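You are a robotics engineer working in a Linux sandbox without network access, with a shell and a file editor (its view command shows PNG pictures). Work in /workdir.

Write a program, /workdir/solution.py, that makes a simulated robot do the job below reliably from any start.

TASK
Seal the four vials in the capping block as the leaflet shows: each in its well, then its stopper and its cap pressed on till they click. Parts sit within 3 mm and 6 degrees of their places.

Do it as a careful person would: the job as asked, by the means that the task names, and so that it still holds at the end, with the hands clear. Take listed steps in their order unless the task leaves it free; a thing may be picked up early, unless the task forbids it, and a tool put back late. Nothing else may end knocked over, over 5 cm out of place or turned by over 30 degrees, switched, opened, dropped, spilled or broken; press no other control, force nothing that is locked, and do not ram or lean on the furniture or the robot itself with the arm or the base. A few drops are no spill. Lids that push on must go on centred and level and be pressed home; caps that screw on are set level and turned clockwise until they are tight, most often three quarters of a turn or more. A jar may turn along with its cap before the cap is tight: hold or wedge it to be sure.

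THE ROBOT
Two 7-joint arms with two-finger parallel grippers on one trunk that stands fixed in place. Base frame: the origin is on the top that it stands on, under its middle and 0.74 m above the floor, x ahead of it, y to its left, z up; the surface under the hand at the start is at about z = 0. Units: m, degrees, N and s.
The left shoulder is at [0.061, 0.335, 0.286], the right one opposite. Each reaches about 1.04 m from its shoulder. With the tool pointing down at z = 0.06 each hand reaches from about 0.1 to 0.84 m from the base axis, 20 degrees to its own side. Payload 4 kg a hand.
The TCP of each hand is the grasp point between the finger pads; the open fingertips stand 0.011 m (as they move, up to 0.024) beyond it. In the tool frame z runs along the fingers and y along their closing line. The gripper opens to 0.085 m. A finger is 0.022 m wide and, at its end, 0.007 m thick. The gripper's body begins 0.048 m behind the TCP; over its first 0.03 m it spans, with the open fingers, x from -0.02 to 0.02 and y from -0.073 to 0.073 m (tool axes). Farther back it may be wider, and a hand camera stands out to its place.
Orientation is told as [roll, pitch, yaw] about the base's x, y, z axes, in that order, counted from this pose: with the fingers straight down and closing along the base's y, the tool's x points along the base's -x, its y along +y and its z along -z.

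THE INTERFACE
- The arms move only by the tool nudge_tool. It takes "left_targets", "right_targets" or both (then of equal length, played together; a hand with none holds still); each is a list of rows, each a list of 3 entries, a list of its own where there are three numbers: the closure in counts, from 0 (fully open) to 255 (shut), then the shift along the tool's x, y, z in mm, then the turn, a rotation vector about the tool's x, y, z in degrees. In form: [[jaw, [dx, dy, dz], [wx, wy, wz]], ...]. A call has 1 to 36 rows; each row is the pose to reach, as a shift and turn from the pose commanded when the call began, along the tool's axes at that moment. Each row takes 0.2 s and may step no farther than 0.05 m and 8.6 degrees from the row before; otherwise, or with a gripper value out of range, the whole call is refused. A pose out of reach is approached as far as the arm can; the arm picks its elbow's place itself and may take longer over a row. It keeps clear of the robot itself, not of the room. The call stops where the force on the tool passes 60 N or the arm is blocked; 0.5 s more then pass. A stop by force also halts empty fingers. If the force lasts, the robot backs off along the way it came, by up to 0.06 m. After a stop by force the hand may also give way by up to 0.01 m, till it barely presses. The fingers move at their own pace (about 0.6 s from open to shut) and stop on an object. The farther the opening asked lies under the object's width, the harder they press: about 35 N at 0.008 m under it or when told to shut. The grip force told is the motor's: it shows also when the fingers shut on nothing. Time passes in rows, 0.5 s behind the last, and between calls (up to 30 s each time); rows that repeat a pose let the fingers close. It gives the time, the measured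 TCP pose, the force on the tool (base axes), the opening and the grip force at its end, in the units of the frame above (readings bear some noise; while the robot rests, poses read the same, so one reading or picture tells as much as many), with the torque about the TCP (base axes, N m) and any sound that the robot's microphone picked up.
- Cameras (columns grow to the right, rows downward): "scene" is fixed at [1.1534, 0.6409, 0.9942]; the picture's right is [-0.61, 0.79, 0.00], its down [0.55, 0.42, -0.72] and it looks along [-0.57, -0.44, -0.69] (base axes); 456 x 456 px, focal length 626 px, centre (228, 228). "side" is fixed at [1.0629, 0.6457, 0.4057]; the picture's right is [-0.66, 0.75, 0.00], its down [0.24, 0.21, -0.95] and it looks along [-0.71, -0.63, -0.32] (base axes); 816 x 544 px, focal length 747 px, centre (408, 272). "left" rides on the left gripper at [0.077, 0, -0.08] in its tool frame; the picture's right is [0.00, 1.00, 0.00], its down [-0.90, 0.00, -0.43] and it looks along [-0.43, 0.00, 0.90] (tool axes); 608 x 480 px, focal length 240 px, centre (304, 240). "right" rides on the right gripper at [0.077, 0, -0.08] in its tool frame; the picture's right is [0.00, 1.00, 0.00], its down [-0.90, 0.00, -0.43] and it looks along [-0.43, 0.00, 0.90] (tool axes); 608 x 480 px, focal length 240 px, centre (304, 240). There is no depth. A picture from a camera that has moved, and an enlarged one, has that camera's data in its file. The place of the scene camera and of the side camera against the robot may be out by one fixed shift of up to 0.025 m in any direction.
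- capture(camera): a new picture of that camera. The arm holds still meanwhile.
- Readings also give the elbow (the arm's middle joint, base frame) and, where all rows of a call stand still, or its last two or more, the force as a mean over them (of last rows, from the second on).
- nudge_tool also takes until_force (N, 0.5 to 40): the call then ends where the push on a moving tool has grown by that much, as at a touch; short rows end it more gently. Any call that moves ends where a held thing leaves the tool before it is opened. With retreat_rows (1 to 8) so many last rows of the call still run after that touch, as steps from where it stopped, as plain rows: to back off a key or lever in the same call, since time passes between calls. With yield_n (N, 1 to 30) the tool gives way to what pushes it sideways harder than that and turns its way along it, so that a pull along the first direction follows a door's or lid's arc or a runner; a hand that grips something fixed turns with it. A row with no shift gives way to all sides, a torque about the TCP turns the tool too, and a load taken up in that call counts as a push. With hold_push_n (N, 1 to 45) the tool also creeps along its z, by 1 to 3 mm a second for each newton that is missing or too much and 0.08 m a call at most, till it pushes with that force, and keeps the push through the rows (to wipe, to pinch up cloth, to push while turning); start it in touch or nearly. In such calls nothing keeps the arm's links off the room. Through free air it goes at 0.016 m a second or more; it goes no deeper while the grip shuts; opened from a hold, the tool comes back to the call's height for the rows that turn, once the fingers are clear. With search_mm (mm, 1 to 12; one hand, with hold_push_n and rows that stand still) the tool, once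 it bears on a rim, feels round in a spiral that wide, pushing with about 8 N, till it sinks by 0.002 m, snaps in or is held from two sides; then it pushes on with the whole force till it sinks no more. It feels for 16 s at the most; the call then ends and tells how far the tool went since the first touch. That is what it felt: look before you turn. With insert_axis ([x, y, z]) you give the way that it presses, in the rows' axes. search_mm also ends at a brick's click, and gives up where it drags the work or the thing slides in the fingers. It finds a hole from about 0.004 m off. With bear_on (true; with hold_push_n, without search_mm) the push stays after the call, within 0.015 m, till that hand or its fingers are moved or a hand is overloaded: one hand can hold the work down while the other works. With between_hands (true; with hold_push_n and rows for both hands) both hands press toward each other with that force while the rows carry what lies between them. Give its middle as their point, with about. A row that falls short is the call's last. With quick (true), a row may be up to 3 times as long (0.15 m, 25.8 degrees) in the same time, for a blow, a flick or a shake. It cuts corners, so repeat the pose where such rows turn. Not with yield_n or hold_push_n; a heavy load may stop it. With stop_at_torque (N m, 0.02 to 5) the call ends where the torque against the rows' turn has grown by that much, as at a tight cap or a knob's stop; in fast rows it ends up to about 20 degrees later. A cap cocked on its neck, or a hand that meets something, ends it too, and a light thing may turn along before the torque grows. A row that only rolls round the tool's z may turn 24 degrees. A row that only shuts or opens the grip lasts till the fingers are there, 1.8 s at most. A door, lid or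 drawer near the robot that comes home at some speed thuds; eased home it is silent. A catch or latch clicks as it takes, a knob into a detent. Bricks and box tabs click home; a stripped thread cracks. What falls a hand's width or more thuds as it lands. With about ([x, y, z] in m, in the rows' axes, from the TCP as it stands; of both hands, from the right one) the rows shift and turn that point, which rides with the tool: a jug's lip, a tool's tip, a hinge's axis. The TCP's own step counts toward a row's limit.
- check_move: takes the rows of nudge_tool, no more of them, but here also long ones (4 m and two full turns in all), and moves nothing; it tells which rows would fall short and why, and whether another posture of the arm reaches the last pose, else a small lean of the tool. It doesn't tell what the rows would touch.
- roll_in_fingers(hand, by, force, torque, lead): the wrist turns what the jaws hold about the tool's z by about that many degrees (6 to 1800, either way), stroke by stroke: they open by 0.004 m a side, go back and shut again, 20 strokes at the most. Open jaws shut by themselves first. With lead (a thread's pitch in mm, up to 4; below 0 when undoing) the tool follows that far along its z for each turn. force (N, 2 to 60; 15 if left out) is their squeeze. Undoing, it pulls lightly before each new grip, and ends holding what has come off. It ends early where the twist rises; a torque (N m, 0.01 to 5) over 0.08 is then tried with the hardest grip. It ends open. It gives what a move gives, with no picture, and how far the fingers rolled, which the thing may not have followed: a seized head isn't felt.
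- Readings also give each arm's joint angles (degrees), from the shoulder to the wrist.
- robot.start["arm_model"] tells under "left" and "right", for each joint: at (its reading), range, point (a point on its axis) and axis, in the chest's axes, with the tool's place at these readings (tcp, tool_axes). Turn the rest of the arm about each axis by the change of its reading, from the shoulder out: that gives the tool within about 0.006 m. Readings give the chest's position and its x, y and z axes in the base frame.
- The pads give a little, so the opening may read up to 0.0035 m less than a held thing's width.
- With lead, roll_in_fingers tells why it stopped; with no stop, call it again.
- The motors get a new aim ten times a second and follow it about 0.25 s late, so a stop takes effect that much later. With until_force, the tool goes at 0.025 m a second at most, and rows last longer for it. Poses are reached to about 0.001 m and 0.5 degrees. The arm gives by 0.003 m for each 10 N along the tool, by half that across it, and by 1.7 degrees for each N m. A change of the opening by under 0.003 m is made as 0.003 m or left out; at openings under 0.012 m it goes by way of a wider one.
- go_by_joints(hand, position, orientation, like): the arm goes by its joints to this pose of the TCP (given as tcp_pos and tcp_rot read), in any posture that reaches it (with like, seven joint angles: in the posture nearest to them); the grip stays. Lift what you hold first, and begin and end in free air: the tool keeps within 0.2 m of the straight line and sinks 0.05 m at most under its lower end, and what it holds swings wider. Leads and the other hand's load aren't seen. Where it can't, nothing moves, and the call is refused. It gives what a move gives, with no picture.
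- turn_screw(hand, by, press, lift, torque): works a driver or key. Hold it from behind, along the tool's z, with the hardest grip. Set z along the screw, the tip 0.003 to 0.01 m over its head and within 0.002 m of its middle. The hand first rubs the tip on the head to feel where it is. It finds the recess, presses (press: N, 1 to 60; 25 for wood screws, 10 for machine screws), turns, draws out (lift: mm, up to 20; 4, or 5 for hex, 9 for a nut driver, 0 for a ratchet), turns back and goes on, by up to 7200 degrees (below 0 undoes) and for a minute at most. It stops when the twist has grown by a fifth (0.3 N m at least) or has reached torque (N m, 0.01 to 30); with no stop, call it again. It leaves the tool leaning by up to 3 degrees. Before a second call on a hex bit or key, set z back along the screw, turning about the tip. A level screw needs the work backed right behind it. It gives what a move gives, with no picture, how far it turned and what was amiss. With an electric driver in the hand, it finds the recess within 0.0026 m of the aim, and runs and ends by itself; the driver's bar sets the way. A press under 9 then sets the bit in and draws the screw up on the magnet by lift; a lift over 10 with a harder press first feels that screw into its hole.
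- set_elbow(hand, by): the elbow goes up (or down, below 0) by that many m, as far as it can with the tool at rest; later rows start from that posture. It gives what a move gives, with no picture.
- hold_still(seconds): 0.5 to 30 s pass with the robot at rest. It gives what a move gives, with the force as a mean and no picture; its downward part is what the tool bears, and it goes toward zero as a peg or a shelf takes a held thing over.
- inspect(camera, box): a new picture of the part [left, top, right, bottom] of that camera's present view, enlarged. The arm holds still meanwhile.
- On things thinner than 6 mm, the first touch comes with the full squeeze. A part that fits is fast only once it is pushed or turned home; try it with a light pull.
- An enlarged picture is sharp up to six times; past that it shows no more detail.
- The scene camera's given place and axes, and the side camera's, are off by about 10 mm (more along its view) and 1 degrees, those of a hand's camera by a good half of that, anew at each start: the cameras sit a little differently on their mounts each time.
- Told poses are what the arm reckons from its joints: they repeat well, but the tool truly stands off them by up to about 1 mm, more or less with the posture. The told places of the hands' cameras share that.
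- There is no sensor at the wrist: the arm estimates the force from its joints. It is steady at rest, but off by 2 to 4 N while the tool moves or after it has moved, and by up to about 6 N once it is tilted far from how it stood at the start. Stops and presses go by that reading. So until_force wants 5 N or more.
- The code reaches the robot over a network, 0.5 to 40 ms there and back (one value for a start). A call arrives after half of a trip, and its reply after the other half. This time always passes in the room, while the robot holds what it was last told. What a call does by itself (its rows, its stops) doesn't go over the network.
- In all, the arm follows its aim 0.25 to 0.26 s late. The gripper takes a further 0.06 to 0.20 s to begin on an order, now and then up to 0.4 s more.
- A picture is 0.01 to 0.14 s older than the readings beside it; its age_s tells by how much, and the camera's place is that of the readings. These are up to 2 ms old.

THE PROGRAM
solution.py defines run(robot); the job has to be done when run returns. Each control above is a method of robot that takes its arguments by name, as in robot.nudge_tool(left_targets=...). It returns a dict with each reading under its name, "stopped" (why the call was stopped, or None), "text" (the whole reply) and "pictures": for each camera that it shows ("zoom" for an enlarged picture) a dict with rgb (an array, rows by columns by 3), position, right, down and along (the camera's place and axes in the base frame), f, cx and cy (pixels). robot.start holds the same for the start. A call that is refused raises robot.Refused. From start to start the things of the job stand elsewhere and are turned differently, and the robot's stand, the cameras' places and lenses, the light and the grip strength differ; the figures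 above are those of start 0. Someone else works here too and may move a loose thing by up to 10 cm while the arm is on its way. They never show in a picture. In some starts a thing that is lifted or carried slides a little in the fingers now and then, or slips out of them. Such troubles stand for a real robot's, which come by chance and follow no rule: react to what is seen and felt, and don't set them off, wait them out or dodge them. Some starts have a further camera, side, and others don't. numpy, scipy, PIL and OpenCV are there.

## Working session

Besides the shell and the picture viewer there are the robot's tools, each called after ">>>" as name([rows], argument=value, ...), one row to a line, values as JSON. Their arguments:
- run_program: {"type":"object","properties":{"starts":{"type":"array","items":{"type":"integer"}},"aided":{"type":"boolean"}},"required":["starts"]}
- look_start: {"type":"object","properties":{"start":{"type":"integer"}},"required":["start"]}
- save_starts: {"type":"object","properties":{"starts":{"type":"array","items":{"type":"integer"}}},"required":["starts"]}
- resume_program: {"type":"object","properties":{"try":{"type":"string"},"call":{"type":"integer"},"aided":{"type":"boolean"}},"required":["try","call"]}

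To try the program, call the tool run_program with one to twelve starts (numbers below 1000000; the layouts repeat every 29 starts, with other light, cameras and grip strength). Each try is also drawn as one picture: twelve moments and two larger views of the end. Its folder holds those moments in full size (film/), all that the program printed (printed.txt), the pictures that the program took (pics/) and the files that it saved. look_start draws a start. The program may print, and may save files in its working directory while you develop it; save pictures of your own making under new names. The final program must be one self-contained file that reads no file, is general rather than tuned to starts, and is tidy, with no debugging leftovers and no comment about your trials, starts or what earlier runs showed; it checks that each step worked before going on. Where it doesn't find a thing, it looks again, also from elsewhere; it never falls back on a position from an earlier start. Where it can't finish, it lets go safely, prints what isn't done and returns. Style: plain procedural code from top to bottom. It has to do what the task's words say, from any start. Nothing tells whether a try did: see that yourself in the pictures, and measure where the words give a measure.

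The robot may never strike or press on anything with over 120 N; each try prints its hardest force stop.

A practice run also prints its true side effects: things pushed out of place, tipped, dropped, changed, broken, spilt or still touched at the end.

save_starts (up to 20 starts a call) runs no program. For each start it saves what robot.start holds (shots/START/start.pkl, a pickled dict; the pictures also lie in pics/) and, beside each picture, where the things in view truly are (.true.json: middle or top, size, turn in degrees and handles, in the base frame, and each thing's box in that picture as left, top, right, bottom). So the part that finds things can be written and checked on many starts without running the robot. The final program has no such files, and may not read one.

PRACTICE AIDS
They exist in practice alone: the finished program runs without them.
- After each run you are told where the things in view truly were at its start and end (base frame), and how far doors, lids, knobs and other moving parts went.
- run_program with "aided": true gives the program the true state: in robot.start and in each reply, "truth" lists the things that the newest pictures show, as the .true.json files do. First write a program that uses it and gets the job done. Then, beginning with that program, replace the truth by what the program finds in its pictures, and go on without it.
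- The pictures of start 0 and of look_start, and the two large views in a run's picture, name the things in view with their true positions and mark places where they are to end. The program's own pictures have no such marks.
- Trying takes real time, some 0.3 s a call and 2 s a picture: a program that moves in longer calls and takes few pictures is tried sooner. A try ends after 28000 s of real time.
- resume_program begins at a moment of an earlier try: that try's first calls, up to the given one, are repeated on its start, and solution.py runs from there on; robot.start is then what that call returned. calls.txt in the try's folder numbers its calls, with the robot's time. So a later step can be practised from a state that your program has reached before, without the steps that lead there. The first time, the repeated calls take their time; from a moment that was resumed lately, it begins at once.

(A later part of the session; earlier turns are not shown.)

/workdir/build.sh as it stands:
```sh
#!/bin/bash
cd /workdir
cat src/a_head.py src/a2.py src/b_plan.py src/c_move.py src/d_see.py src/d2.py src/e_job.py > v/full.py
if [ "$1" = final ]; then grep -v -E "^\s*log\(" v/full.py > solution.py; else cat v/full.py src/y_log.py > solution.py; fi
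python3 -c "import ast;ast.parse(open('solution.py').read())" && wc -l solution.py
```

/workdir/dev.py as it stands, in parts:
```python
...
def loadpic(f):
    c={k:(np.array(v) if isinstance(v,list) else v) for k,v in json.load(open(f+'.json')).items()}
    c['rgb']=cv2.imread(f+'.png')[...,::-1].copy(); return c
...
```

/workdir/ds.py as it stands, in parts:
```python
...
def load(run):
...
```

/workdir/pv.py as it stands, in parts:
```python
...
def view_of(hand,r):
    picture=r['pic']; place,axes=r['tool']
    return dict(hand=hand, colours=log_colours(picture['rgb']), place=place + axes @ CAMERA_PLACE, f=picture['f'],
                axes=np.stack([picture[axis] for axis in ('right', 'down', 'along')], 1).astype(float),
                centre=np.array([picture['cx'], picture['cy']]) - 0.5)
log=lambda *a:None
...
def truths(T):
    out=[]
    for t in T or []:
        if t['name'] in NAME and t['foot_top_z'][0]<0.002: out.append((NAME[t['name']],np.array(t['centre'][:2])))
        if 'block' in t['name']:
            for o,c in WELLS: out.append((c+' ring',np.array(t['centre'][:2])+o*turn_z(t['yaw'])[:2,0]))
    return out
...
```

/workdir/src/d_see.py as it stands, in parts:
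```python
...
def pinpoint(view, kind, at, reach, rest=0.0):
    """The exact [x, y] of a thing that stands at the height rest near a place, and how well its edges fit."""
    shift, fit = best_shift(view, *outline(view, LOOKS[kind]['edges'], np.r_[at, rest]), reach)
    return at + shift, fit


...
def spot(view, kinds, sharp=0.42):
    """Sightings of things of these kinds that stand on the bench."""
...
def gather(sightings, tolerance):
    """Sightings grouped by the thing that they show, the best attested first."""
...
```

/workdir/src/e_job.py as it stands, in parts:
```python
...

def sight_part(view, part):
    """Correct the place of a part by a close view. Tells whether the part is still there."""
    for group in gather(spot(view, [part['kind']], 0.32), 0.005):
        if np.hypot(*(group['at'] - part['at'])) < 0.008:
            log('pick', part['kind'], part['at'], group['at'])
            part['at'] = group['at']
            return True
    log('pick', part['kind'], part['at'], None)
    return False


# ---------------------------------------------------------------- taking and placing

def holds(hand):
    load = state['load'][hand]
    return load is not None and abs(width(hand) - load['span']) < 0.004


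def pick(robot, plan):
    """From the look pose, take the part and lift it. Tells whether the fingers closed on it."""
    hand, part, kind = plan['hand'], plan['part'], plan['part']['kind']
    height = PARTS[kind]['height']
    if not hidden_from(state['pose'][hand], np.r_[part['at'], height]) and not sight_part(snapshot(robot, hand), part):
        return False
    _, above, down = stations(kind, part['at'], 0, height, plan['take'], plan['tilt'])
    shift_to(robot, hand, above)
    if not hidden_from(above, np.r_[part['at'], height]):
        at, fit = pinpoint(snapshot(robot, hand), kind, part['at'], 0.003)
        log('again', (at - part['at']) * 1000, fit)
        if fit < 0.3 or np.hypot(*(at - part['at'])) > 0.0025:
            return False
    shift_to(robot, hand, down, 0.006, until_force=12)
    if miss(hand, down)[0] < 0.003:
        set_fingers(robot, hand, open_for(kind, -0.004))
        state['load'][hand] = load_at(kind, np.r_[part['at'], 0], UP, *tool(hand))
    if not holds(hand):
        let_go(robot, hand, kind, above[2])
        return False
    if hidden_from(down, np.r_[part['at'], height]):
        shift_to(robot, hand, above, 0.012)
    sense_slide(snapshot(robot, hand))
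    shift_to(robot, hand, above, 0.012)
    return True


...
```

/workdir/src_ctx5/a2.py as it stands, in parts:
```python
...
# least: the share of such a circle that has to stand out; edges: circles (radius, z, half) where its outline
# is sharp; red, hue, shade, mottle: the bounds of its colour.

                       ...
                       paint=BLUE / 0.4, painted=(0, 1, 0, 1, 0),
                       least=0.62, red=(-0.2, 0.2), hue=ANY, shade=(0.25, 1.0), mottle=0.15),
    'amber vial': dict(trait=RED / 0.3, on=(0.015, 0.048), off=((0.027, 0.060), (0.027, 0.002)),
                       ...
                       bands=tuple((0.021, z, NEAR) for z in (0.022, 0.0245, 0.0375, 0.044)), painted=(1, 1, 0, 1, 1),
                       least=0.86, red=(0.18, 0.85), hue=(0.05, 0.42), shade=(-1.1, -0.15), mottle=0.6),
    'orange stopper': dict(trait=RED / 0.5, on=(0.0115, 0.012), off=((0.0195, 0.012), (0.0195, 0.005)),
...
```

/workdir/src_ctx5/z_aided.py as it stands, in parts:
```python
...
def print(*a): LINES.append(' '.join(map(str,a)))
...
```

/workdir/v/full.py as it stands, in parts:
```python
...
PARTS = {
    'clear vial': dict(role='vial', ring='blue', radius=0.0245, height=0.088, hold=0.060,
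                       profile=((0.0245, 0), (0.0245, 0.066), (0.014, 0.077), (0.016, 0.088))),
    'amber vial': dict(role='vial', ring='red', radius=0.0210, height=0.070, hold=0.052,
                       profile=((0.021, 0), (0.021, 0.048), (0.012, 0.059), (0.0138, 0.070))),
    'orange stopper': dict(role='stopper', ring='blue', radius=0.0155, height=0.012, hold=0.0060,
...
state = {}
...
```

```bash
cd /workdir && cat src/b_plan.py
```

```text
# ---------------------------------------------------------------- kinematics
# A pose is [x, y, z, yaw, tilt]. The tilt is about the closing line, so the pads stay upright.

def turn_z(degrees):
    a = np.radians(np.asarray(degrees, float))
    c, s, o = np.cos(a), np.sin(a), np.zeros_like(a)
    return np.stack([c, -s, o, s, c, o, o, o, o + 1], -1).reshape(a.shape + (3, 3))


def turn_y(degrees):
    a = np.radians(np.asarray(degrees, float))
    c, s, o = np.cos(a), np.sin(a), np.zeros_like(a)
    return np.stack([c, o, s, o, o + 1, o, -s, o, c], -1).reshape(a.shape + (3, 3))


def spokes(count):
    return turn_z((np.arange(count) + 0.5) * 360 / count)[..., 0]


def frame_about(up):
    across = np.cross(up, [0.3, 0.5, 0.1])
    across /= np.linalg.norm(across)
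    return np.array([across, np.cross(up, across), up])


def axes_of(pose):
    return turn_z(pose[..., 3]) @ turn_y(pose[..., 4]) @ TOOL_DOWN


def wrap(degrees):
    return (degrees + 180) % 360 - 180


def raised(pose, by):
    return pose + np.array([0, 0, by, 0, 0])


def posture(hand, pose):
    """Joints (all but the upper arm's twist), elbow and wrist of the arm with its elbow straight up."""
    axes = axes_of(pose)
    shoulder = np.r_[BASE[hand], SHOULDER_Z]
    wrist = pose[..., :3] - WRIST_TO_TCP * axes[..., 2]
    d = wrist - shoulder
    swing = np.degrees(np.arctan2(d[..., 1], d[..., 0]))
    out, span = np.hypot(d[..., 0], d[..., 1]), np.linalg.norm(d, axis=-1)
    bend = np.degrees(np.arccos(np.clip(
        (span ** 2 - UPPER_ARM ** 2 - FOREARM ** 2) / (2 * UPPER_ARM * FOREARM), -1, 1)))
    lean = np.degrees(np.arctan2(out, d[..., 2]) - np.arccos(np.clip(
        (span ** 2 + UPPER_ARM ** 2 - FOREARM ** 2) / (2 * UPPER_ARM * span), -1, 1)))
    m = turn_y(-lean - bend) @ turn_z(-swing) @ axes @ turn_z(180)
    sign = np.where(m[..., 0, 2] < 0, -1, 1)
    twist = np.degrees(np.arctan2(sign * m[..., 1, 2], sign * m[..., 0, 2]))
    pitch = sign * np.degrees(np.arccos(np.clip(m[..., 2, 2], -1, 1)))
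    roll = np.degrees(np.arctan2(sign * m[..., 2, 1], -sign * m[..., 2, 0]))
    elbow = shoulder + UPPER_ARM * (turn_z(swing) @ turn_y(lean))[..., 2]
    return np.stack([swing, lean, bend, twist, pitch, roll], -1), elbow, wrist


def to_polar(hand, pose):
    """[swing, wrist's distance from the base, TCP's height, yaw counted from the arm, tilt]"""
    d = posture(hand, pose)[2][:2] - BASE[hand]
    swing = np.degrees(np.arctan2(d[1], d[0]))
    return np.array([swing, np.hypot(*d), pose[2], wrap(pose[3] - swing - 180), pose[4]])


def from_polar(hand, polar):
    swing, out, z, yaw, tilt = np.moveaxis(np.asarray(polar, float), -1, 0)
    yaw = yaw + swing + 180
    back = WRIST_TO_TCP * np.sin(np.radians(tilt))
    x = BASE[hand][0] + out * np.cos(np.radians(swing)) - back * np.cos(np.radians(yaw))
    y = BASE[hand][1] + out * np.sin(np.radians(swing)) - back * np.sin(np.radians(yaw))
    return np.stack([x, y, z, yaw, tilt], -1)


def parking(hand):
    return from_polar(hand, [-50 * SIDE[hand], 0.40, 0.44, 0, 0])


def other(hand):
    return 'left' if hand == 'right' else 'right'


def fingertip(opening):
    """How far the fingertips stand beyond the TCP."""
    return np.sqrt(0.057 ** 2 - (opening / 2 - 0.0059) ** 2) - 0.0327


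# ---------------------------------------------------------------- clearance

def hand_balls(opening):
    """The gripper, its camera and the wrist as balls [x, y, z, radius] in the tool's frame."""
    half, tip = 500 * opening, 1000 * fingertip(opening)
    finger = [(6, half + 4, tip - 5, 5), (-6, half + 4, tip - 5, 5), (4, half + 7, tip - 18, 8),
              (-4, half + 7, tip - 18, 8), (0, half + 8, tip - 34, 12), (0, half + 14, tip - 52, 17),
              (0, half / 2 + 33, -48, 17), (0, 52, -68, 17), (0, 25, -72, 22)]
    body = [(0, 0, z, 40) for z in (-90, -125, -160, -200, -240)] + [(0, 0, -280, 48), (0, 0, -310, 54)]
    camera = [(83, 0, -98, 18), (58, 0, -105, 16), (-38, 0, -92, 18), (-38, 0, -112, 18),
              (60, -25, -155, 22), (60, 0, -155, 22), (60, 25, -155, 22)]
    return np.array(finger + [(x, -y, z, r) for x, y, z, r in finger] + body + camera) / 1000


def load_balls(load):
    """What a hand holds, as balls in the tool's frame, with room for it to slide down in the fingers."""
    if load is None:
        return np.zeros((0, 4))
    radius, height = PARTS[load['kind']]['radius'], PARTS[load['kind']]['height']
    core = load['foot'] + np.linspace(0.3, 0.8, 3)[:, None] * height * load['up']
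    rim = load['foot'] + radius * spokes(8) @ frame_about(load['up'])
    return np.r_[np.c_[core, [radius] * 3], np.c_[np.r_[rim, rim + [0, 0, 0.25 * height]], [0.002] * 16]]


def link_balls(hand, poses):
    """Centres and radii of balls that cover the arm's two long links."""
    _, elbow, wrist = posture(hand, poses)
    shoulder = np.r_[BASE[hand], SHOULDER_Z]
    links = [shoulder + t * (elbow - shoulder) for t in np.linspace(0, 1, 6)]
    links += [elbow + t * (wrist - elbow) for t in (0.2, 0.4, 0.6, 0.8)]
    return np.stack(links, 1), np.array([0.06] + [0.052] * 4 + [0.065] + [0.05] * 4)


def gap_to_post(points, centre, radius, top):
    aside = np.hypot(points[..., 0] - centre[0], points[..., 1] - centre[1]) - radius
    above = points[..., 2] - top
    return np.hypot(np.maximum(aside, 0), np.maximum(above, 0)) + np.minimum(np.maximum(aside, above), 0)


def gap_to_box(points, centre, half):
    d = np.abs(points - centre) - half
    return np.linalg.norm(np.maximum(d, 0), axis=-1) + np.minimum(d.max(-1), 0)


def gap_to_rod(points, a, b, radius):
    t = np.clip((points - a) @ (b - a) / ((b - a) @ (b - a)), 0, 1)
    return np.linalg.norm(points - a - t[..., None] * (b - a), axis=-1) - radius


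def gap_to_mast(points):
    return np.minimum.reduce([gap_to_post(points, (0, 0), 0.05, 0.05),
                              gap_to_box(points, np.array([-0.023, 0, 0.078]), np.array([0.091, 0.03, 0.025])),
                              gap_to_rod(points, 0.1 * UP, np.array([-0.12, 0, 0.8]), 0.022)])


def gap_to_base(points, hand):
    return np.minimum.reduce([gap_to_post(points, BASE[hand], 0.046, 0.2),
                              gap_to_rod(points, np.r_[BASE[hand], 0.22], np.r_[BASE[hand], SHOULDER_Z], 0.055),
                              gap_to_box(points, np.r_[BASE[hand] - [0.03, 0], 0.04], np.array([0.024, 0.022, 0.055]))])


def gap_to_arm(points, hand, pose):
    _, elbow, wrist = posture(hand, pose)
    shoulder, axes = np.r_[BASE[hand], SHOULDER_Z], axes_of(pose)
    return np.minimum.reduce([
        gap_to_base(points, hand), gap_to_rod(points, shoulder, elbow, 0.056), gap_to_rod(points, elbow, wrist, 0.06),
        gap_to_rod(points, wrist, pose[:3] - 0.04 * axes[:, 2], 0.068),
        gap_to_rod(points, pose[:3] + axes @ [0.06, 0, -0.16], pose[:3] + axes @ [0.07, 0, -0.1], 0.05)])


def gap_to_block(points):
    x, y, yaw = state['block']
    return gap_to_box((points - [x, y, 0]) @ turn_z(yaw), np.zeros(3), np.r_[BLOCK_HALF, BLOCK_TOP])


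def well_place(index):
    x, y, yaw = state['block']
    return np.array([x, y]) + WELLS[index][0] * turn_z(yaw)[:2, 0]


def posts(skip=None):
    """What stands on the bench and in the wells, as (centre, radius, top), but for what stands at skip."""
    found = [(p['at'], *p['size']) for p in state['parts']]
    for index, (_, ring) in enumerate(WELLS):
        if state['done'][index]:
            found.append((well_place(index), RINGS[ring][0] - 0.0027, MOUTH_Z[ring] - 0.014))
            found.append((well_place(index), 0.018, MOUTH_Z[ring] + 0.008))
    return [p for p in found if skip is None or np.hypot(*(p[0] - skip)) > 0.012]


def hidden(eyes, points, margin=0.0, skip=None, balls=()):
    """Whether a known thing or one of the balls hides points, or what lies within a margin of them, from eyes."""
    share = np.linspace(0.02, 0.8, 24)
    sight = points[..., None, :] + share[:, None] * (eyes - points)[..., None, :]
    gaps = [gap_to_mast(sight), gap_to_block(sight), *(gap_to_post(sight, *p) for p in posts(skip)),
            *(np.linalg.norm(sight - ball[:3], axis=-1) - ball[3] for ball in balls)]
    return (np.minimum.reduce(gaps) < margin * (1 - share)).any(-1)


def hidden_from(poses, point):
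    """Whether the camera of a hand in these poses has no free sight of a part's top at a point."""
    return hidden(poses[..., :3] + axes_of(poses) @ CAMERA_PLACE, point, 0.003, point[:2])


def outside_work_area(points):
    """How far points lie outside the outline of everything that belongs to the job."""
    edges = state['area']
    return (points[..., :2] @ edges[:, :2].T + edges[:, 2]).max(-1)


def survey_poses(hand, poses, opening, skip=None, load=None, idle=None):
    """For each pose: spare joint range, room to the robot, room to things, reach into unknown ground."""
    joints = posture(hand, poses)[0]
    spare = np.minimum(joints - JOINT_LOW, JOINT_HIGH - joints).min(-1)
    balls = np.concatenate([hand_balls(opening), load_balls(load)])
    points, radii = poses[:, None, :3] + np.einsum('nij,kj->nki', axes_of(poses), balls[:, :3]), balls[:, 3]
    links, link_radii = link_balls(hand, poses)
    idle = state['pose'][other(hand)] if idle is None else idle
    everything, all_radii = np.concatenate([points, links], 1), np.r_[radii, link_radii]
    body = np.minimum(gap_to_mast(everything), gap_to_arm(everything, other(hand), idle) - 0.006) - all_radii
    own = gap_to_base(points, hand) - radii
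    body = np.minimum(body.min(1), own.min(1))
    things, unknown = np.full(len(poses), 1.0), np.zeros(len(poses))
    if state['block'] is not None:
        bench = np.where(balls[:, 2] < -0.04, points[..., 2], 1)
        gaps = [bench, gap_to_block(points), *(gap_to_post(points, *p) for p in posts(skip))]
        things = (np.minimum.reduce(gaps) - radii).min(1)
        # Beyond the work area anything may stand, such as a leaflet that leans back from it.
        beyond = 0.87 * (outside_work_area(points) - 0.04) - 0.5 * points[..., 2]
        depths = [np.minimum(beyond, 0.28 - points[..., 2]), *(-gap_to_post(points, *p) for p in state['bumps'])]
        unknown = np.maximum(np.maximum.reduce(depths) + radii, 0).max(1)
    return spare, body, things, unknown


def risk(spare, body, things, unknown, least=0.003):
    """A cost for poses that grows as their margins shrink, and is infinite where one is used up."""
    cost = (np.maximum(1 - spare / 8, 0) + 4 * np.maximum(1 - body / 0.04, 0) ** 2
            + 5 * np.maximum(1 - things / (least + 0.013), 0) ** 2 + 30 * unknown)
    return np.where((spare < 0) | (body < 0.008) | (things < least) | (unknown > 0.08), np.inf, cost)


# ---------------------------------------------------------------- routes

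def line(a, b, count):
    return a + np.linspace(0, 1, count)[:, None] * (b - a)


def route_shape(hand, start, goal, height, near, far, timing, manner):
    """Up, round the base at a distance between near and far, and down; timing says when the hand turns.

    A tilted hand rises 'straight' up, or 'slanting' along its fingers, or straight up and comes 'level' meanwhile."""
    ends = np.array([start, goal])
    overs = ends.copy()
    overs[:, 2] = np.maximum(ends[:, 2], height)
    if manner == 'slanting':
        overs[:, :2] += (overs - ends)[:, 2:3] * axes_of(ends)[:, :2, 2] / axes_of(ends)[:, 2:, 2]
    if manner == 'level':
        overs[:, 4] = 0
    a, b = (to_polar(hand, over) for over in overs)
    s = np.linspace(0, 1, 21)
    middle = line(a, b, len(s))
    share = min(abs(b[0] - a[0]), 175) / 180
    chord = a[1] * b[1] * np.sinc(share) / (a[1] * s * np.sinc(s * share) + b[1] * (1 - s) * np.sinc((1 - s) * share))
    middle[:, 1] = np.clip(chord, near, far)
    middle[:, 3:] = a[3:] + np.clip((s - timing[0]) / (timing[1] - timing[0]), 0, 1)[:, None] * (b - a)[3:]
    polar = np.concatenate([line(to_polar(hand, start), a, 6), line(a, middle[0], 6)[1:-1], middle,
                            line(middle[-1], b, 6)[1:-1], line(b, to_polar(hand, goal), 6)])
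    in_reach = SHOULDER_Z + np.sqrt(np.maximum(0.726 ** 2 - polar[:, 1] ** 2, 0))
    polar[1:-1, 2] = np.minimum(polar[:, 2], in_reach - WRIST_TO_TCP * np.cos(np.radians(polar[:, 4])))[1:-1]
    return from_polar(hand, polar)


def routes(hand, start, goal, opening, load=None, idle=None):
    """Clear routes between two poses, the best first, as (cost, poses)."""
    heights = (0.15, 0.19, 0.25, HIGH_Z + (0.03 if load else 0))
    bounds = ((0.24, 1), (0.30, 1), (0.37, 1), (0.24, 0.26), (0.3, 0.36), (0.20, 0.21))
    timings = ((0, 1), (0.55, 1), (0, 0.45))
    manners = ('straight', 'slanting', 'level')[:1 if max(abs(start[4]), abs(goal[4])) < 15 else 2 if load else 3]
    ends = survey_poses(hand, np.array([start, goal]), opening, load=load, idle=idle)
    found = []
    for height, (near, far), timing, manner in itertools.product(heights, bounds, timings, manners):
        poses = route_shape(hand, start, goal, height, near, far, timing, manner)
        steps = np.abs(np.diff(posture(hand, poses)[0], axis=0))
        if steps.max() > 45:
            continue
        spare, body, things, unknown = survey_poses(hand, poses, opening, load=load, idle=idle)
        # A route is not blamed for the tightness of its own ends.
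        close = np.linalg.norm(poses[:, None, :2] - [start[:2], goal[:2]], axis=-1) < 0.12
        danger = risk(spare - min(ends[0].min() - 1, 0), body - min(ends[1].min() - 0.012, 0),
                      things + (close * np.maximum(0.013 - ends[2], 0)).max(1),
                      5 * np.maximum(unknown - (close * ends[3]).max(1), 0), 0.01).max()
        if np.isfinite(danger):
            cost = danger + steps.max(1).sum() / 300 + height * (4 if load else 1)
            found.append((cost, poses))
            if danger < 0.25 and len(found) >= 3:
                break
    return sorted(found, key=lambda r: r[0])


# ---------------------------------------------------------------- grasps

def foot_in_hand(kind, tilt):
    """Where the middle of a part's foot lies in the tool's frame when it is held as planned."""
    part, t = PARTS[kind], np.radians(tilt)
    down = np.array([-np.sin(t), 0, np.cos(t)])
    if part['role'] == 'vial':
        return part['hold'] * down
    aside = 0.008 * np.sin(t)
    above = max(part['hold'], 0.0025 + (0.011 - abs(aside)) * abs(np.sin(t)))
    return np.array([-aside, 0, fingertip(2 * part['radius'])]) + above * down


def load_at(kind, foot, up, place, axes):
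    """A part with its foot and its axis in the room, as the load of a tool that has closed on it."""
    return dict(kind=kind, foot=(foot - place) @ axes * [1, 0, 1], up=up @ axes, span=open_for(kind, 0))


def pose_with(point, offset, yaw, tilt):
    """The pose that brings a point given in the tool's frame to a point in the room."""
    angles = np.stack(np.broadcast_arrays(0.0, 0.0, 0.0, yaw, tilt), -1)
    angles[..., :3] = point - axes_of(angles) @ offset
    return angles


def stations(kind, at, rest, top, yaw, tilt):
    """The poses for taking or setting down a part that rests at a height: look, above and down."""
    foot, t = foot_in_hand(kind, tilt), np.radians(tilt)
    down = pose_with(np.r_[at, rest], foot, yaw, tilt)
    if rest and not stage_of(kind):
        # A vial is held over the tops of its neighbours, and aside so that it does not hide its well.
        aside = (0.02 + 0.1 * max(t, 0)) * np.array([np.cos(t), 0, np.sin(t)])
        return pose_with(np.r_[at, 0.13], foot + aside, yaw, tilt), raised(down, 0.13 - rest), down
    lift = top - rest + 0.012 if rest else top + 0.034 - down[..., 2].max()
    look = pose_with(np.r_[at, top], LOOK_OFFSET, yaw, tilt)
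    look[..., 2] = np.maximum(look[..., 2], down[..., 2] + lift + 0.005)
    return look, raised(down, lift), down


def descent_costs(hand, look, above, down, opening, at):
    """What it costs to go down through each of several sets of stations to what stands at a place."""
    poses = np.concatenate([look, above, (above + down) / 2, down])
    cost = risk(*survey_poses(hand, poses, opening, skip=at, idle=parking(other(hand)))).reshape(4, -1).max(0)
    joints = posture(hand, poses)[0].reshape(4, -1, 6)
    sweep = np.ptp(joints, axis=0).max(-1)
    return np.where(sweep > 70, np.inf, cost + sweep / 60 + (np.abs(joints[..., 3]).max(0) / 70) ** 2)


def approaches(hand, kind, at, rest, top, tilt, loaded):
    """The cost of each yaw for taking or setting down a part at a place, as (cost, yaw), the best first."""
    look, above, down = stations(kind, at, rest, top, YAWS, tilt)
    cost = descent_costs(hand, look, above, down, open_for(kind, 0.005 if loaded else 0.008), at)
    cost += hidden_from(look, np.r_[at, top])
    feet = look[:, :3] + axes_of(look) @ foot_in_hand(kind, tilt)
    for centre, radius, height in posts(at) if loaded else ():
        cost[gap_to_post(feet, centre, radius + PARTS[kind]['radius'], height + 0.015) < 0.01] = np.inf
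    return [(cost[k], YAWS[k]) for k in np.argsort(cost) if np.isfinite(cost[k])]


def vantages(hand, point):
    """Clear poses from which a hand's camera has a point in plain sight from close by, the best first."""
    poses = np.concatenate([pose_with(point, np.array([x, 0, z]), YAWS[::2], 0)
                            for x in (0.01, 0.06, 0.11) for z in (0.11, 0.15, 0.2, 0.3)])
    eyes = poses[:, :3] + axes_of(poses) @ CAMERA_PLACE
    cost = (risk(*survey_poses(hand, poses, 0, idle=parking(other(hand))), least=0.015)
            + 10 * np.linalg.norm(eyes - point, axis=1) + 2 * hidden(eyes, point, 0.015, point[:2]))
    cost[hidden_from(poses, point)] = np.inf
    return [poses[k] for k in np.argsort(cost) if cost[k] < 7]


def seat_of(kind):
    """The height of a part's foot in its place, and of the rim that it has to enter."""
    part = PARTS[kind]
    if part['role'] == 'vial':
        return WELL_FLOOR, BLOCK_TOP
    mouth = MOUTH_Z[part['ring']]
    return (mouth - 0.007, mouth) if part['role'] == 'stopper' else (mouth - 0.006, mouth + 0.004)


def open_for(kind, margin):
    return 2 * (PARTS[kind]['radius'] + margin)


def failures(at, hand, tilt):
    """How often a transfer from this place has gone wrong with this hand and tilt."""
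    return sum(np.hypot(*(at - where)) < 0.01 and how == (hand, tilt) for where, how in state['failures'])


def transfers(part, target, well=None):
    """Ways to take a part from the bench and set it down in a well or on the bench, the best first."""
    kind, found = part['kind'], []
    on_bench = (0, PARTS[kind]['height'])
    seat = on_bench if well is None else seat_of(kind)
    for tilt, hand in itertools.product(TILTS if well is None else TILTS[:5], HANDS):
        leaning = ((tilt / 24) ** 2 + abs(tilt) / 30) * (0.5 if well is None else 1)
        if found and leaning > min(t['cost'] for t in found) + 0.5:
            break
        takes = approaches(hand, kind, part['at'], *on_bench, tilt, False)
        puts = takes and approaches(hand, kind, target, *seat, tilt, True)
        if not puts:
            continue
        rolls = [posture(hand, stations(kind, at, 0, 0.03, np.array([y for _, y in ways]), tilt)[0])[0][:, 5]
                 for at, ways in ((part['at'], takes), (target, puts))]
        now = posture(hand, state['pose'][hand])[0][5]
        cost = (np.array(takes)[:, :1] + np.array(puts)[:, 0] + leaning
                + (np.abs(rolls[0] - now)[:, None] + np.abs(rolls[0][:, None] - rolls[1])) / 400
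                + 0.5 * (hand != state['active']) + 1.5 * failures(part['at'], hand, tilt))
        for _ in range(5):
            i, j = np.unravel_index(cost.argmin(), cost.shape)
            if np.isfinite(cost[i, j]):
                found.append(dict(cost=cost[i, j], part=part, target=target, well=well, seat=seat,
                                  hand=hand, tilt=tilt, take=takes[i][1], put=puts[j][1]))
                cost[np.ix_(np.abs(rolls[0] - rolls[0][i]) < 25, np.abs(rolls[1] - rolls[1][j]) < 25)] = np.inf
    return sorted(found, key=lambda t: t['cost'])


def stage_of(kind):
    return ROLES.index(PARTS[kind]['role'])


def kind_for(well, stage):
    return next(kind for kind, part in PARTS.items() if part['ring'] == WELLS[well][1] and stage_of(kind) == stage)


def deliveries(part):
    """Ways to bring a part straight to a well that waits for it, the best first."""
    wells = [well for well, done in enumerate(state['done']) if done < 3 and kind_for(well, done) == part['kind']]
    return sorted((t for well in wells for t in transfers(part, well_place(well), well)), key=lambda t: t['cost'])


def cost_in_its_turn(part, at):
    """What it would cost to deliver a part from a place once its turn has come and the block is full."""
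    stage, now = stage_of(part['kind']), dict(parts=state['parts'], done=state['done'], active=state['active'])
    moved = dict(part, at=at)
    state.update(parts=[p for p in now['parts'] if p is not part and stage_of(p['kind']) > stage], active=None)
    costs = []
    for well, (_, ring) in enumerate(WELLS):
        if ring == PARTS[part['kind']]['ring'] and now['done'][well] <= stage:
            state['done'] = [stage if index == well else stage + 1 for index in range(4)]
            costs.append(min([t['cost'] for t in transfers(moved, well_place(well), well)], default=np.inf))
    state.update(now)
    return max(costs)


def was_bare(at, radius):
    """Whether nothing but a part of the job stood about a place when the bench was first looked over."""
    patch = np.r_[at, 0] + np.concatenate([share * radius * spokes(12) for share in (0.2, 0.6, 1)])
    return (any(np.hypot(*(at - place)) < 0.03 for place in state['ground'])
            or sum(in_sight(view, patch).all() and np.ptp(sample(view, patch) @ PALE) < 0.35
                   for view in state['overview']) >= 2)


def free_spots(radius):
    """A few bare places in the work area, well apart and with room for a thing, the roomiest first."""
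    grid = np.mgrid[-0.1:0.8:0.02, -0.8:0.8:0.02, 0:1].reshape(3, -1).T
    grid = grid[outside_work_area(grid) < -0.01]
    room = np.minimum.reduce([gap_to_block(grid) - 0.03, gap_to_mast(grid) - 0.06,
                              *(gap_to_base(grid, hand) - 0.06 for hand in HANDS),
                              *(gap_to_post(grid, *p) - 0.02 for p in posts())]) - radius
    spots = []
    for at in grid[np.argsort(-room)[:np.sum(room > 0)], :2]:
        if all(np.hypot(*(at - before)) > 0.07 for before in spots) and was_bare(at, radius + 0.015):
            spots.append(at)
    return spots[:8]


def relays(part):
    """Ways to move a part to a free spot from which it can be delivered, the best first."""
    found = []
    for at in free_spots(PARTS[part['kind']]['radius']):
        ways = transfers(part, at)
        onward = cost_in_its_turn(part, at) if ways else np.inf
        found += [dict(t, cost=t['cost'] + onward) for t in ways if np.isfinite(onward)]
    return sorted(found, key=lambda t: t['cost'])


def carries(plan):
    """The stations of a transfer, and the clear routes between them."""
    part, kind, now = plan['part'], plan['part']['kind'], state['parts']
    take = stations(kind, part['at'], 0, PARTS[kind]['height'], plan['take'], plan['tilt'])
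    put = stations(kind, plan['target'], *plan['seat'], plan['put'], plan['tilt'])
    state['parts'] = [p for p in now if p is not part]
    load = load_at(kind, np.r_[part['at'], 0], UP, take[2][:3], axes_of(take[2]))
    ways = routes(plan['hand'], take[1], put[0], open_for(kind, 0), load, parking(other(plan['hand'])))
    state['parts'] = now
    return take, put, [way for _, way in ways]


def lean_of(part):
    return np.degrees(np.arccos(np.clip(part['up'][2], -1, 1)))


def middle_height(kind, lean):
    """How high the middle of a part is when it rests on the bench with its axis at a lean."""
    points = np.array(PARTS[kind]['profile']) - [0, PARTS[kind]['height'] / 2]
    return (points @ [np.sin(np.radians(lean)), -np.cos(np.radians(lean))]).max()


def astride(hand, kind, at, lean, grip, yaws, tilt, room):
    """Poses that have the middle of a resting part at a grip in the tool's frame, and what each costs.

    They are raised where the fingertips would have less than some room over the bench."""
    poses, t = pose_with(np.r_[at, middle_height(kind, lean)], grip, yaws, tilt), np.radians(tilt)
    lowest = poses[:, 2] - fingertip(open_for(kind, 0)) * np.cos(t) - 0.011 * abs(np.sin(t))
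    poses[:, 2] += np.maximum(room - lowest, 0)
    return poses, descent_costs(hand, raised(poses, 0.07), raised(poses, 0.03), poses, open_for(kind, 0.008), at)


def tumbles(fallen, target):
    """Ways to take a fallen part and set it down at a target, as (cost, hand, take, put), the best first.

    It is turned toward upright by a quarter turn at most, or else laid so that this can be done next."""
    kind, lean, found = fallen['kind'], lean_of(fallen), []
    heading, turn = np.degrees(np.arctan2(fallen['up'][1], fallen['up'][0])), min(lean, 90)
    grip, room = np.array([0, 0, fingertip(open_for(kind, 0)) - 0.012]), min(PARTS[kind]['hold'], 0.006) - 0.001
    moves = [(tilt, tilt - np.sign(tilt) * turn, 180 * (tilt < 0)) for tilt in (-45, -35, -25, -15, 35, 45, 55, 65)]
    moves += [(tilt, tilt, back) for tilt in (0, 25, -25) for back in (0, 180) if lean < 170]
    for hand, (first, last, back) in itertools.product(HANDS, moves):
        yaws = heading + back + np.array([0, -12, 12]) if lean < 170 else YAWS
        takes, take_costs = astride(hand, kind, fallen['at'], lean, grip, yaws, first, room)
        if not np.isfinite(take_costs.min()):
            continue
        held = (np.r_[fallen['at'], middle_height(kind, lean)] - takes[0, :3]) @ axes_of(takes[0])
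        puts, put_costs = astride(hand, kind, target, lean - abs(last - first), held, YAWS, last, 0)
        if first == last:
            put_costs += 4 + astride(hand, kind, target, lean, grip, YAWS - back, 45, room)[1]
        take_costs[1:] += 1.5 * (lean < 170)
        for i, j in itertools.product(np.argsort(take_costs)[:12:4], np.argsort(put_costs)[:12:4]):
            effort = abs(first + last) / 60 + 2 * np.hypot(*(target - fallen['at']))
            found.append((take_costs[i] + put_costs[j] + effort, hand, takes[i], puts[j]))
    return sorted((way for way in found if np.isfinite(way[0])), key=lambda way: way[0])
```

```bash
cd /workdir && cat > p19.py <<'E'
# edge fit at the known place in all close 'pick' views
from pv import *
import re
res=[]
for run in sorted(glob.glob('runs/02[89]*')):
    name=run.split('/')[-1]
    L=open(run+'/log.txt').read().split('\n')
    R=pickle.load(open(run+'/rec.pkl','rb'))
    fs=[f[:-4] for f in sorted(glob.glob(run+'/pics/*.png'),key=lambda f:int(f.split('/')[-1].split('_')[0])) if not f.split('/')[-1].startswith('000') and 'scene' not in f]
    shot=None
    for l in L:
        w=l.split()
        if w[:1]==['shot']: shot=int(w[1])
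        if w[:1]==['PICK']:
            kind=w[1]+' '+w[2]; f=[float(a) for a in re.findall(r'-?\d+\.?\d*(?:e-?\d+)?',l)]
            r=R[shot]; r['pic']=loadpic(fs[shot]); state['mount']=r['mount']; v=view_of(r['hand'],r)
            at0=np.array(f[:2]); at,fit=pinpoint(v,kind,at0,0.003)
            T=[p for k,p in truths(r['truth']) if k==kind]
            d=min([np.hypot(*(p-at0)) for p in T],default=9)
            del r['pic']
            res.append((name,shot,kind,l.endswith('None'),fit,np.hypot(*(at-at0))*1000,d*1000))
for x in res:
    if x[3]: print('%s %d %s %s fit %.2f shift %.1f true %.1f'%x)
for k in PARTS:
    f=np.array([x[4] for x in res if x[2]==k and not x[3]]); print(k,len(f),np.percentile(f,[0,5,50]))
E
python3 p19.py
```

```text
028_start54 113 blue cap True fit 0.44 shift 1.9 true 0.0
029_start61 42 black stopper True fit 0.58 shift 1.0 true 1.0
029_start63 70 blue cap True fit 0.48 shift 1.0 true 1.4
029_start78 31 red cap True fit 0.48 shift 1.7 true 1.4
029_start86 41 clear vial True fit 0.74 shift 0.7 true 0.0
029_start86 44 clear vial True fit 0.58 shift 0.9 true 1.0
clear vial 47 [0.504 0.522 0.678]
amber vial 43 [0.439 0.452 0.539]
orange stopper 39 [0.457 0.484 0.531]
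black stopper 39 [0.554 0.582 0.648]
blue cap 36 [0.404 0.42  0.478]
red cap 38 [0.443 0.489 0.55 ]
```

```bash
cd /workdir && cat > p20.py <<'E'
from pv import *
import re
rng=np.random.default_rng(0)
res=[]
for run in sorted(glob.glob('runs/029*')):
    L=open(run+'/log.txt').read().split('\n')
    R=pickle.load(open(run+'/rec.pkl','rb'))
    fs=[f[:-4] for f in sorted(glob.glob(run+'/pics/*.png'),key=lambda f:int(f.split('/')[-1].split('_')[0])) if not f.split('/')[-1].startswith('000') and 'scene' not in f]
    shot=None
    for l in L:
        w=l.split()
        if w[:1]==['shot']: shot=int(w[1])
        if w[:1]==['PICK']:
            kind=w[1]+' '+w[2]; f=[float(a) for a in re.findall(r'-?\d+\.?\d*(?:e-?\d+)?',l)]
            r=R[shot]; r['pic']=loadpic(fs[shot]); state['mount']=r['mount']; v=view_of(r['hand'],r)
            at0=np.array(f[:2])
            for d in (0.006,0.01,0.02,0.03,0.05):
                a=rng.uniform(0,6.28); p=at0+d*np.array([np.cos(a),np.sin(a)])
                at,fit=pinpoint(v,kind,p,0.003)
                res.append((kind,d,fit,np.hypot(*(at-p))))
            del r['pic']
for k in PARTS:
    print(k,[np.round(np.percentile([x[2] for x in res if x[0]==k and x[1]==d],[50,100]),2).tolist() for d in (0.006,0.01,0.02,0.03,0.05)])
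E
python3 p20.py; grep -h AGAIN runs/02[89]*/log.txt | awk '{print $NF}' | sort -n | uniq -c | head -30 | tr '\n' ';'
```

```text
clear vial [[0.41, 0.69], [0.35, 0.42], [0.17, 0.39], [0.18, 0.41], [0.11, 0.33]]
amber vial [[0.39, 0.58], [0.32, 0.4], [0.17, 0.31], [0.11, 0.28], [0.08, 0.36]]
orange stopper [[0.45, 0.55], [0.19, 0.27], [0.09, 0.21], [0.12, 0.23], [0.06, 0.2]]
black stopper [[0.42, 0.69], [0.19, 0.27], [0.11, 0.17], [0.12, 0.18], [0.04, 0.29]]
blue cap [[0.33, 0.52], [0.21, 0.33], [0.12, 0.16], [0.1, 0.14], [0.08, 0.15]]
red cap [[0.41, 0.56], [0.22, 0.32], [0.11, 0.25], [0.11, 0.15], [0.06, 0.16]]
      2 0.04;      2 0.05;      1 0.06;      1 0.09;      1 0.10;      1 0.11;      1 0.14;      1 0.23;      2 0.24;      1 0.25;      2 0.26;      2 0.27;      1 0.29;      1 0.36;      1 0.41;      1 0.42;      1 0.43;      3 0.44;      3 0.45;      3 0.46;      5 0.47;      5 0.48;      5 0.49;     14 0.50;     10 0.51;     22 0.52;      9 0.53;     11 0.54;     16 0.55;     14 0.56;
```

```bash
cd /workdir && python3 - <<'E'
import re
s=open('src/e_job.py').read()
old=s[s.index('def sight_part'):s.index('# ---------------------------------------------------------------- taking and placing')]
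new='''def sight_part(view, part):
    """Correct the place of a part by a close view. Tells whether the part is still there."""
    for group in gather(spot(view, [part['kind']], 0.32), 0.005):
        if np.hypot(*(group['at'] - part['at'])) < 0.008:
            log('pick', part['kind'], part['at'], group['at'])
            part['at'] = group['at']
            return True
    # Glare, shadow or a like background can spoil a part's colours, but its outline still shows.
    at, fit = pinpoint(view, part['kind'], part['at'], 0.003)
    there = fit > 0.43 and np.hypot(*(at - part['at'])) < 0.0025
    log('pick', part['kind'], part['at'], at if there else None)
    log('note', 'by outline', fit, there)
    if there:
        part['at'] = at
    return there


'''
s=s.replace(old,new).replace('if fit < 0.3 or np.hypot','if fit < 0.2 or np.hypot')
open('src/e_job.py','w').write(s)
s=open('src/a2.py').read()
s=s.replace('shade=(0.25, 1.0)','shade=(0.25, 1.15)').replace('red=(0.18, 0.85)','red=(0.18, 0.92)')
s=s.replace('''# is sharp; red, hue, shade, mottle: the bounds of its colour.''','''# is sharp; red, hue, shade, mottle: the bounds of its colour; sharp: how sharp its outline has to be on average;
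# bands: the edges of a vial's label; paint, painted: the colour that shows when it lies, and between which bands.''')
open('src/a2.py','w').write(s)
E
./build.sh; cat p9.py | head -30
```

```text
1639 solution.py
from pv import *
from multiprocessing import Pool
def one(run):
    R=load(run); L=open('runs/%s/log.txt'%run).read().split('\n')
    first=next(i for i,l in enumerate(L) if 'MOUNT' in l); last=max(i for i in range(first) if 'STOCK' in L[i])
    n=sum('shot' in l for l in L[:last]); state['mount']=R[n]['mount']
    V=[view_of(r['hand'],r) for r in R[:n]]
    T=[(NAME[t['name']],np.array(t['centre'][:2])) for r in R[:n] for t in r['truth'] if t['name'] in NAME]
    S=[s for v in V for s in spot(v,list(PARTS))]; out=[]; blk=R[n]['block']
    for g in gather(S,0.008):
        if len(g['seen'])<2: continue
        true=any(k==g['kind'] and np.hypot(*(a-g['at']))<0.015 for k,a in T)
        P=np.r_[g['at'],PARTS[g['kind']]['height']]
        ins=sum(bool(in_sight(v,P)) and np.hypot(*(v['place'][:2]-g['at']))<0.45 for v in V)
        r=PARTS[g['kind']]['radius']
        pl=[np.ptp(np.percentile(sample(s['view'],np.r_[g['at'],0]+(r+0.014)*spokes(24))@PALE,[20,80])) for s in g['seen']]
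        fit=[pinpoint(s['view'],g['kind'],g['at'],0.002)[1] for s in g['seen']]
        out.append((true,g['kind'],run[4:],len(g['seen']),ins,round(float(np.median(pl)),2),round(float(np.mean(fit)),2),round(np.hypot(*(g['at']-blk[:2])),2),g['at'].round(2)))
    return out
if __name__=='__main__':
    O=[o for x in Pool(2).map(one,[r[5:] for r in sorted(glob.glob('runs/02[1267]_*'))]+['019_start31']) for o in x]
    print('false:'); [print('  ',*o[1:]) for o in O if not o[0]]
    print('weak true:'); [print('  ',*o[1:]) for o in O if o[0] and (o[3]<3 or o[3]<0.7*o[4] or (o[5]>0.3 and 'vial' not in o[1]) or o[7]>0.45)]
    for k in PARTS: print(k,np.percentile([o[6] for o in O if o[0] and o[1]==k],[0,10,50]))
```

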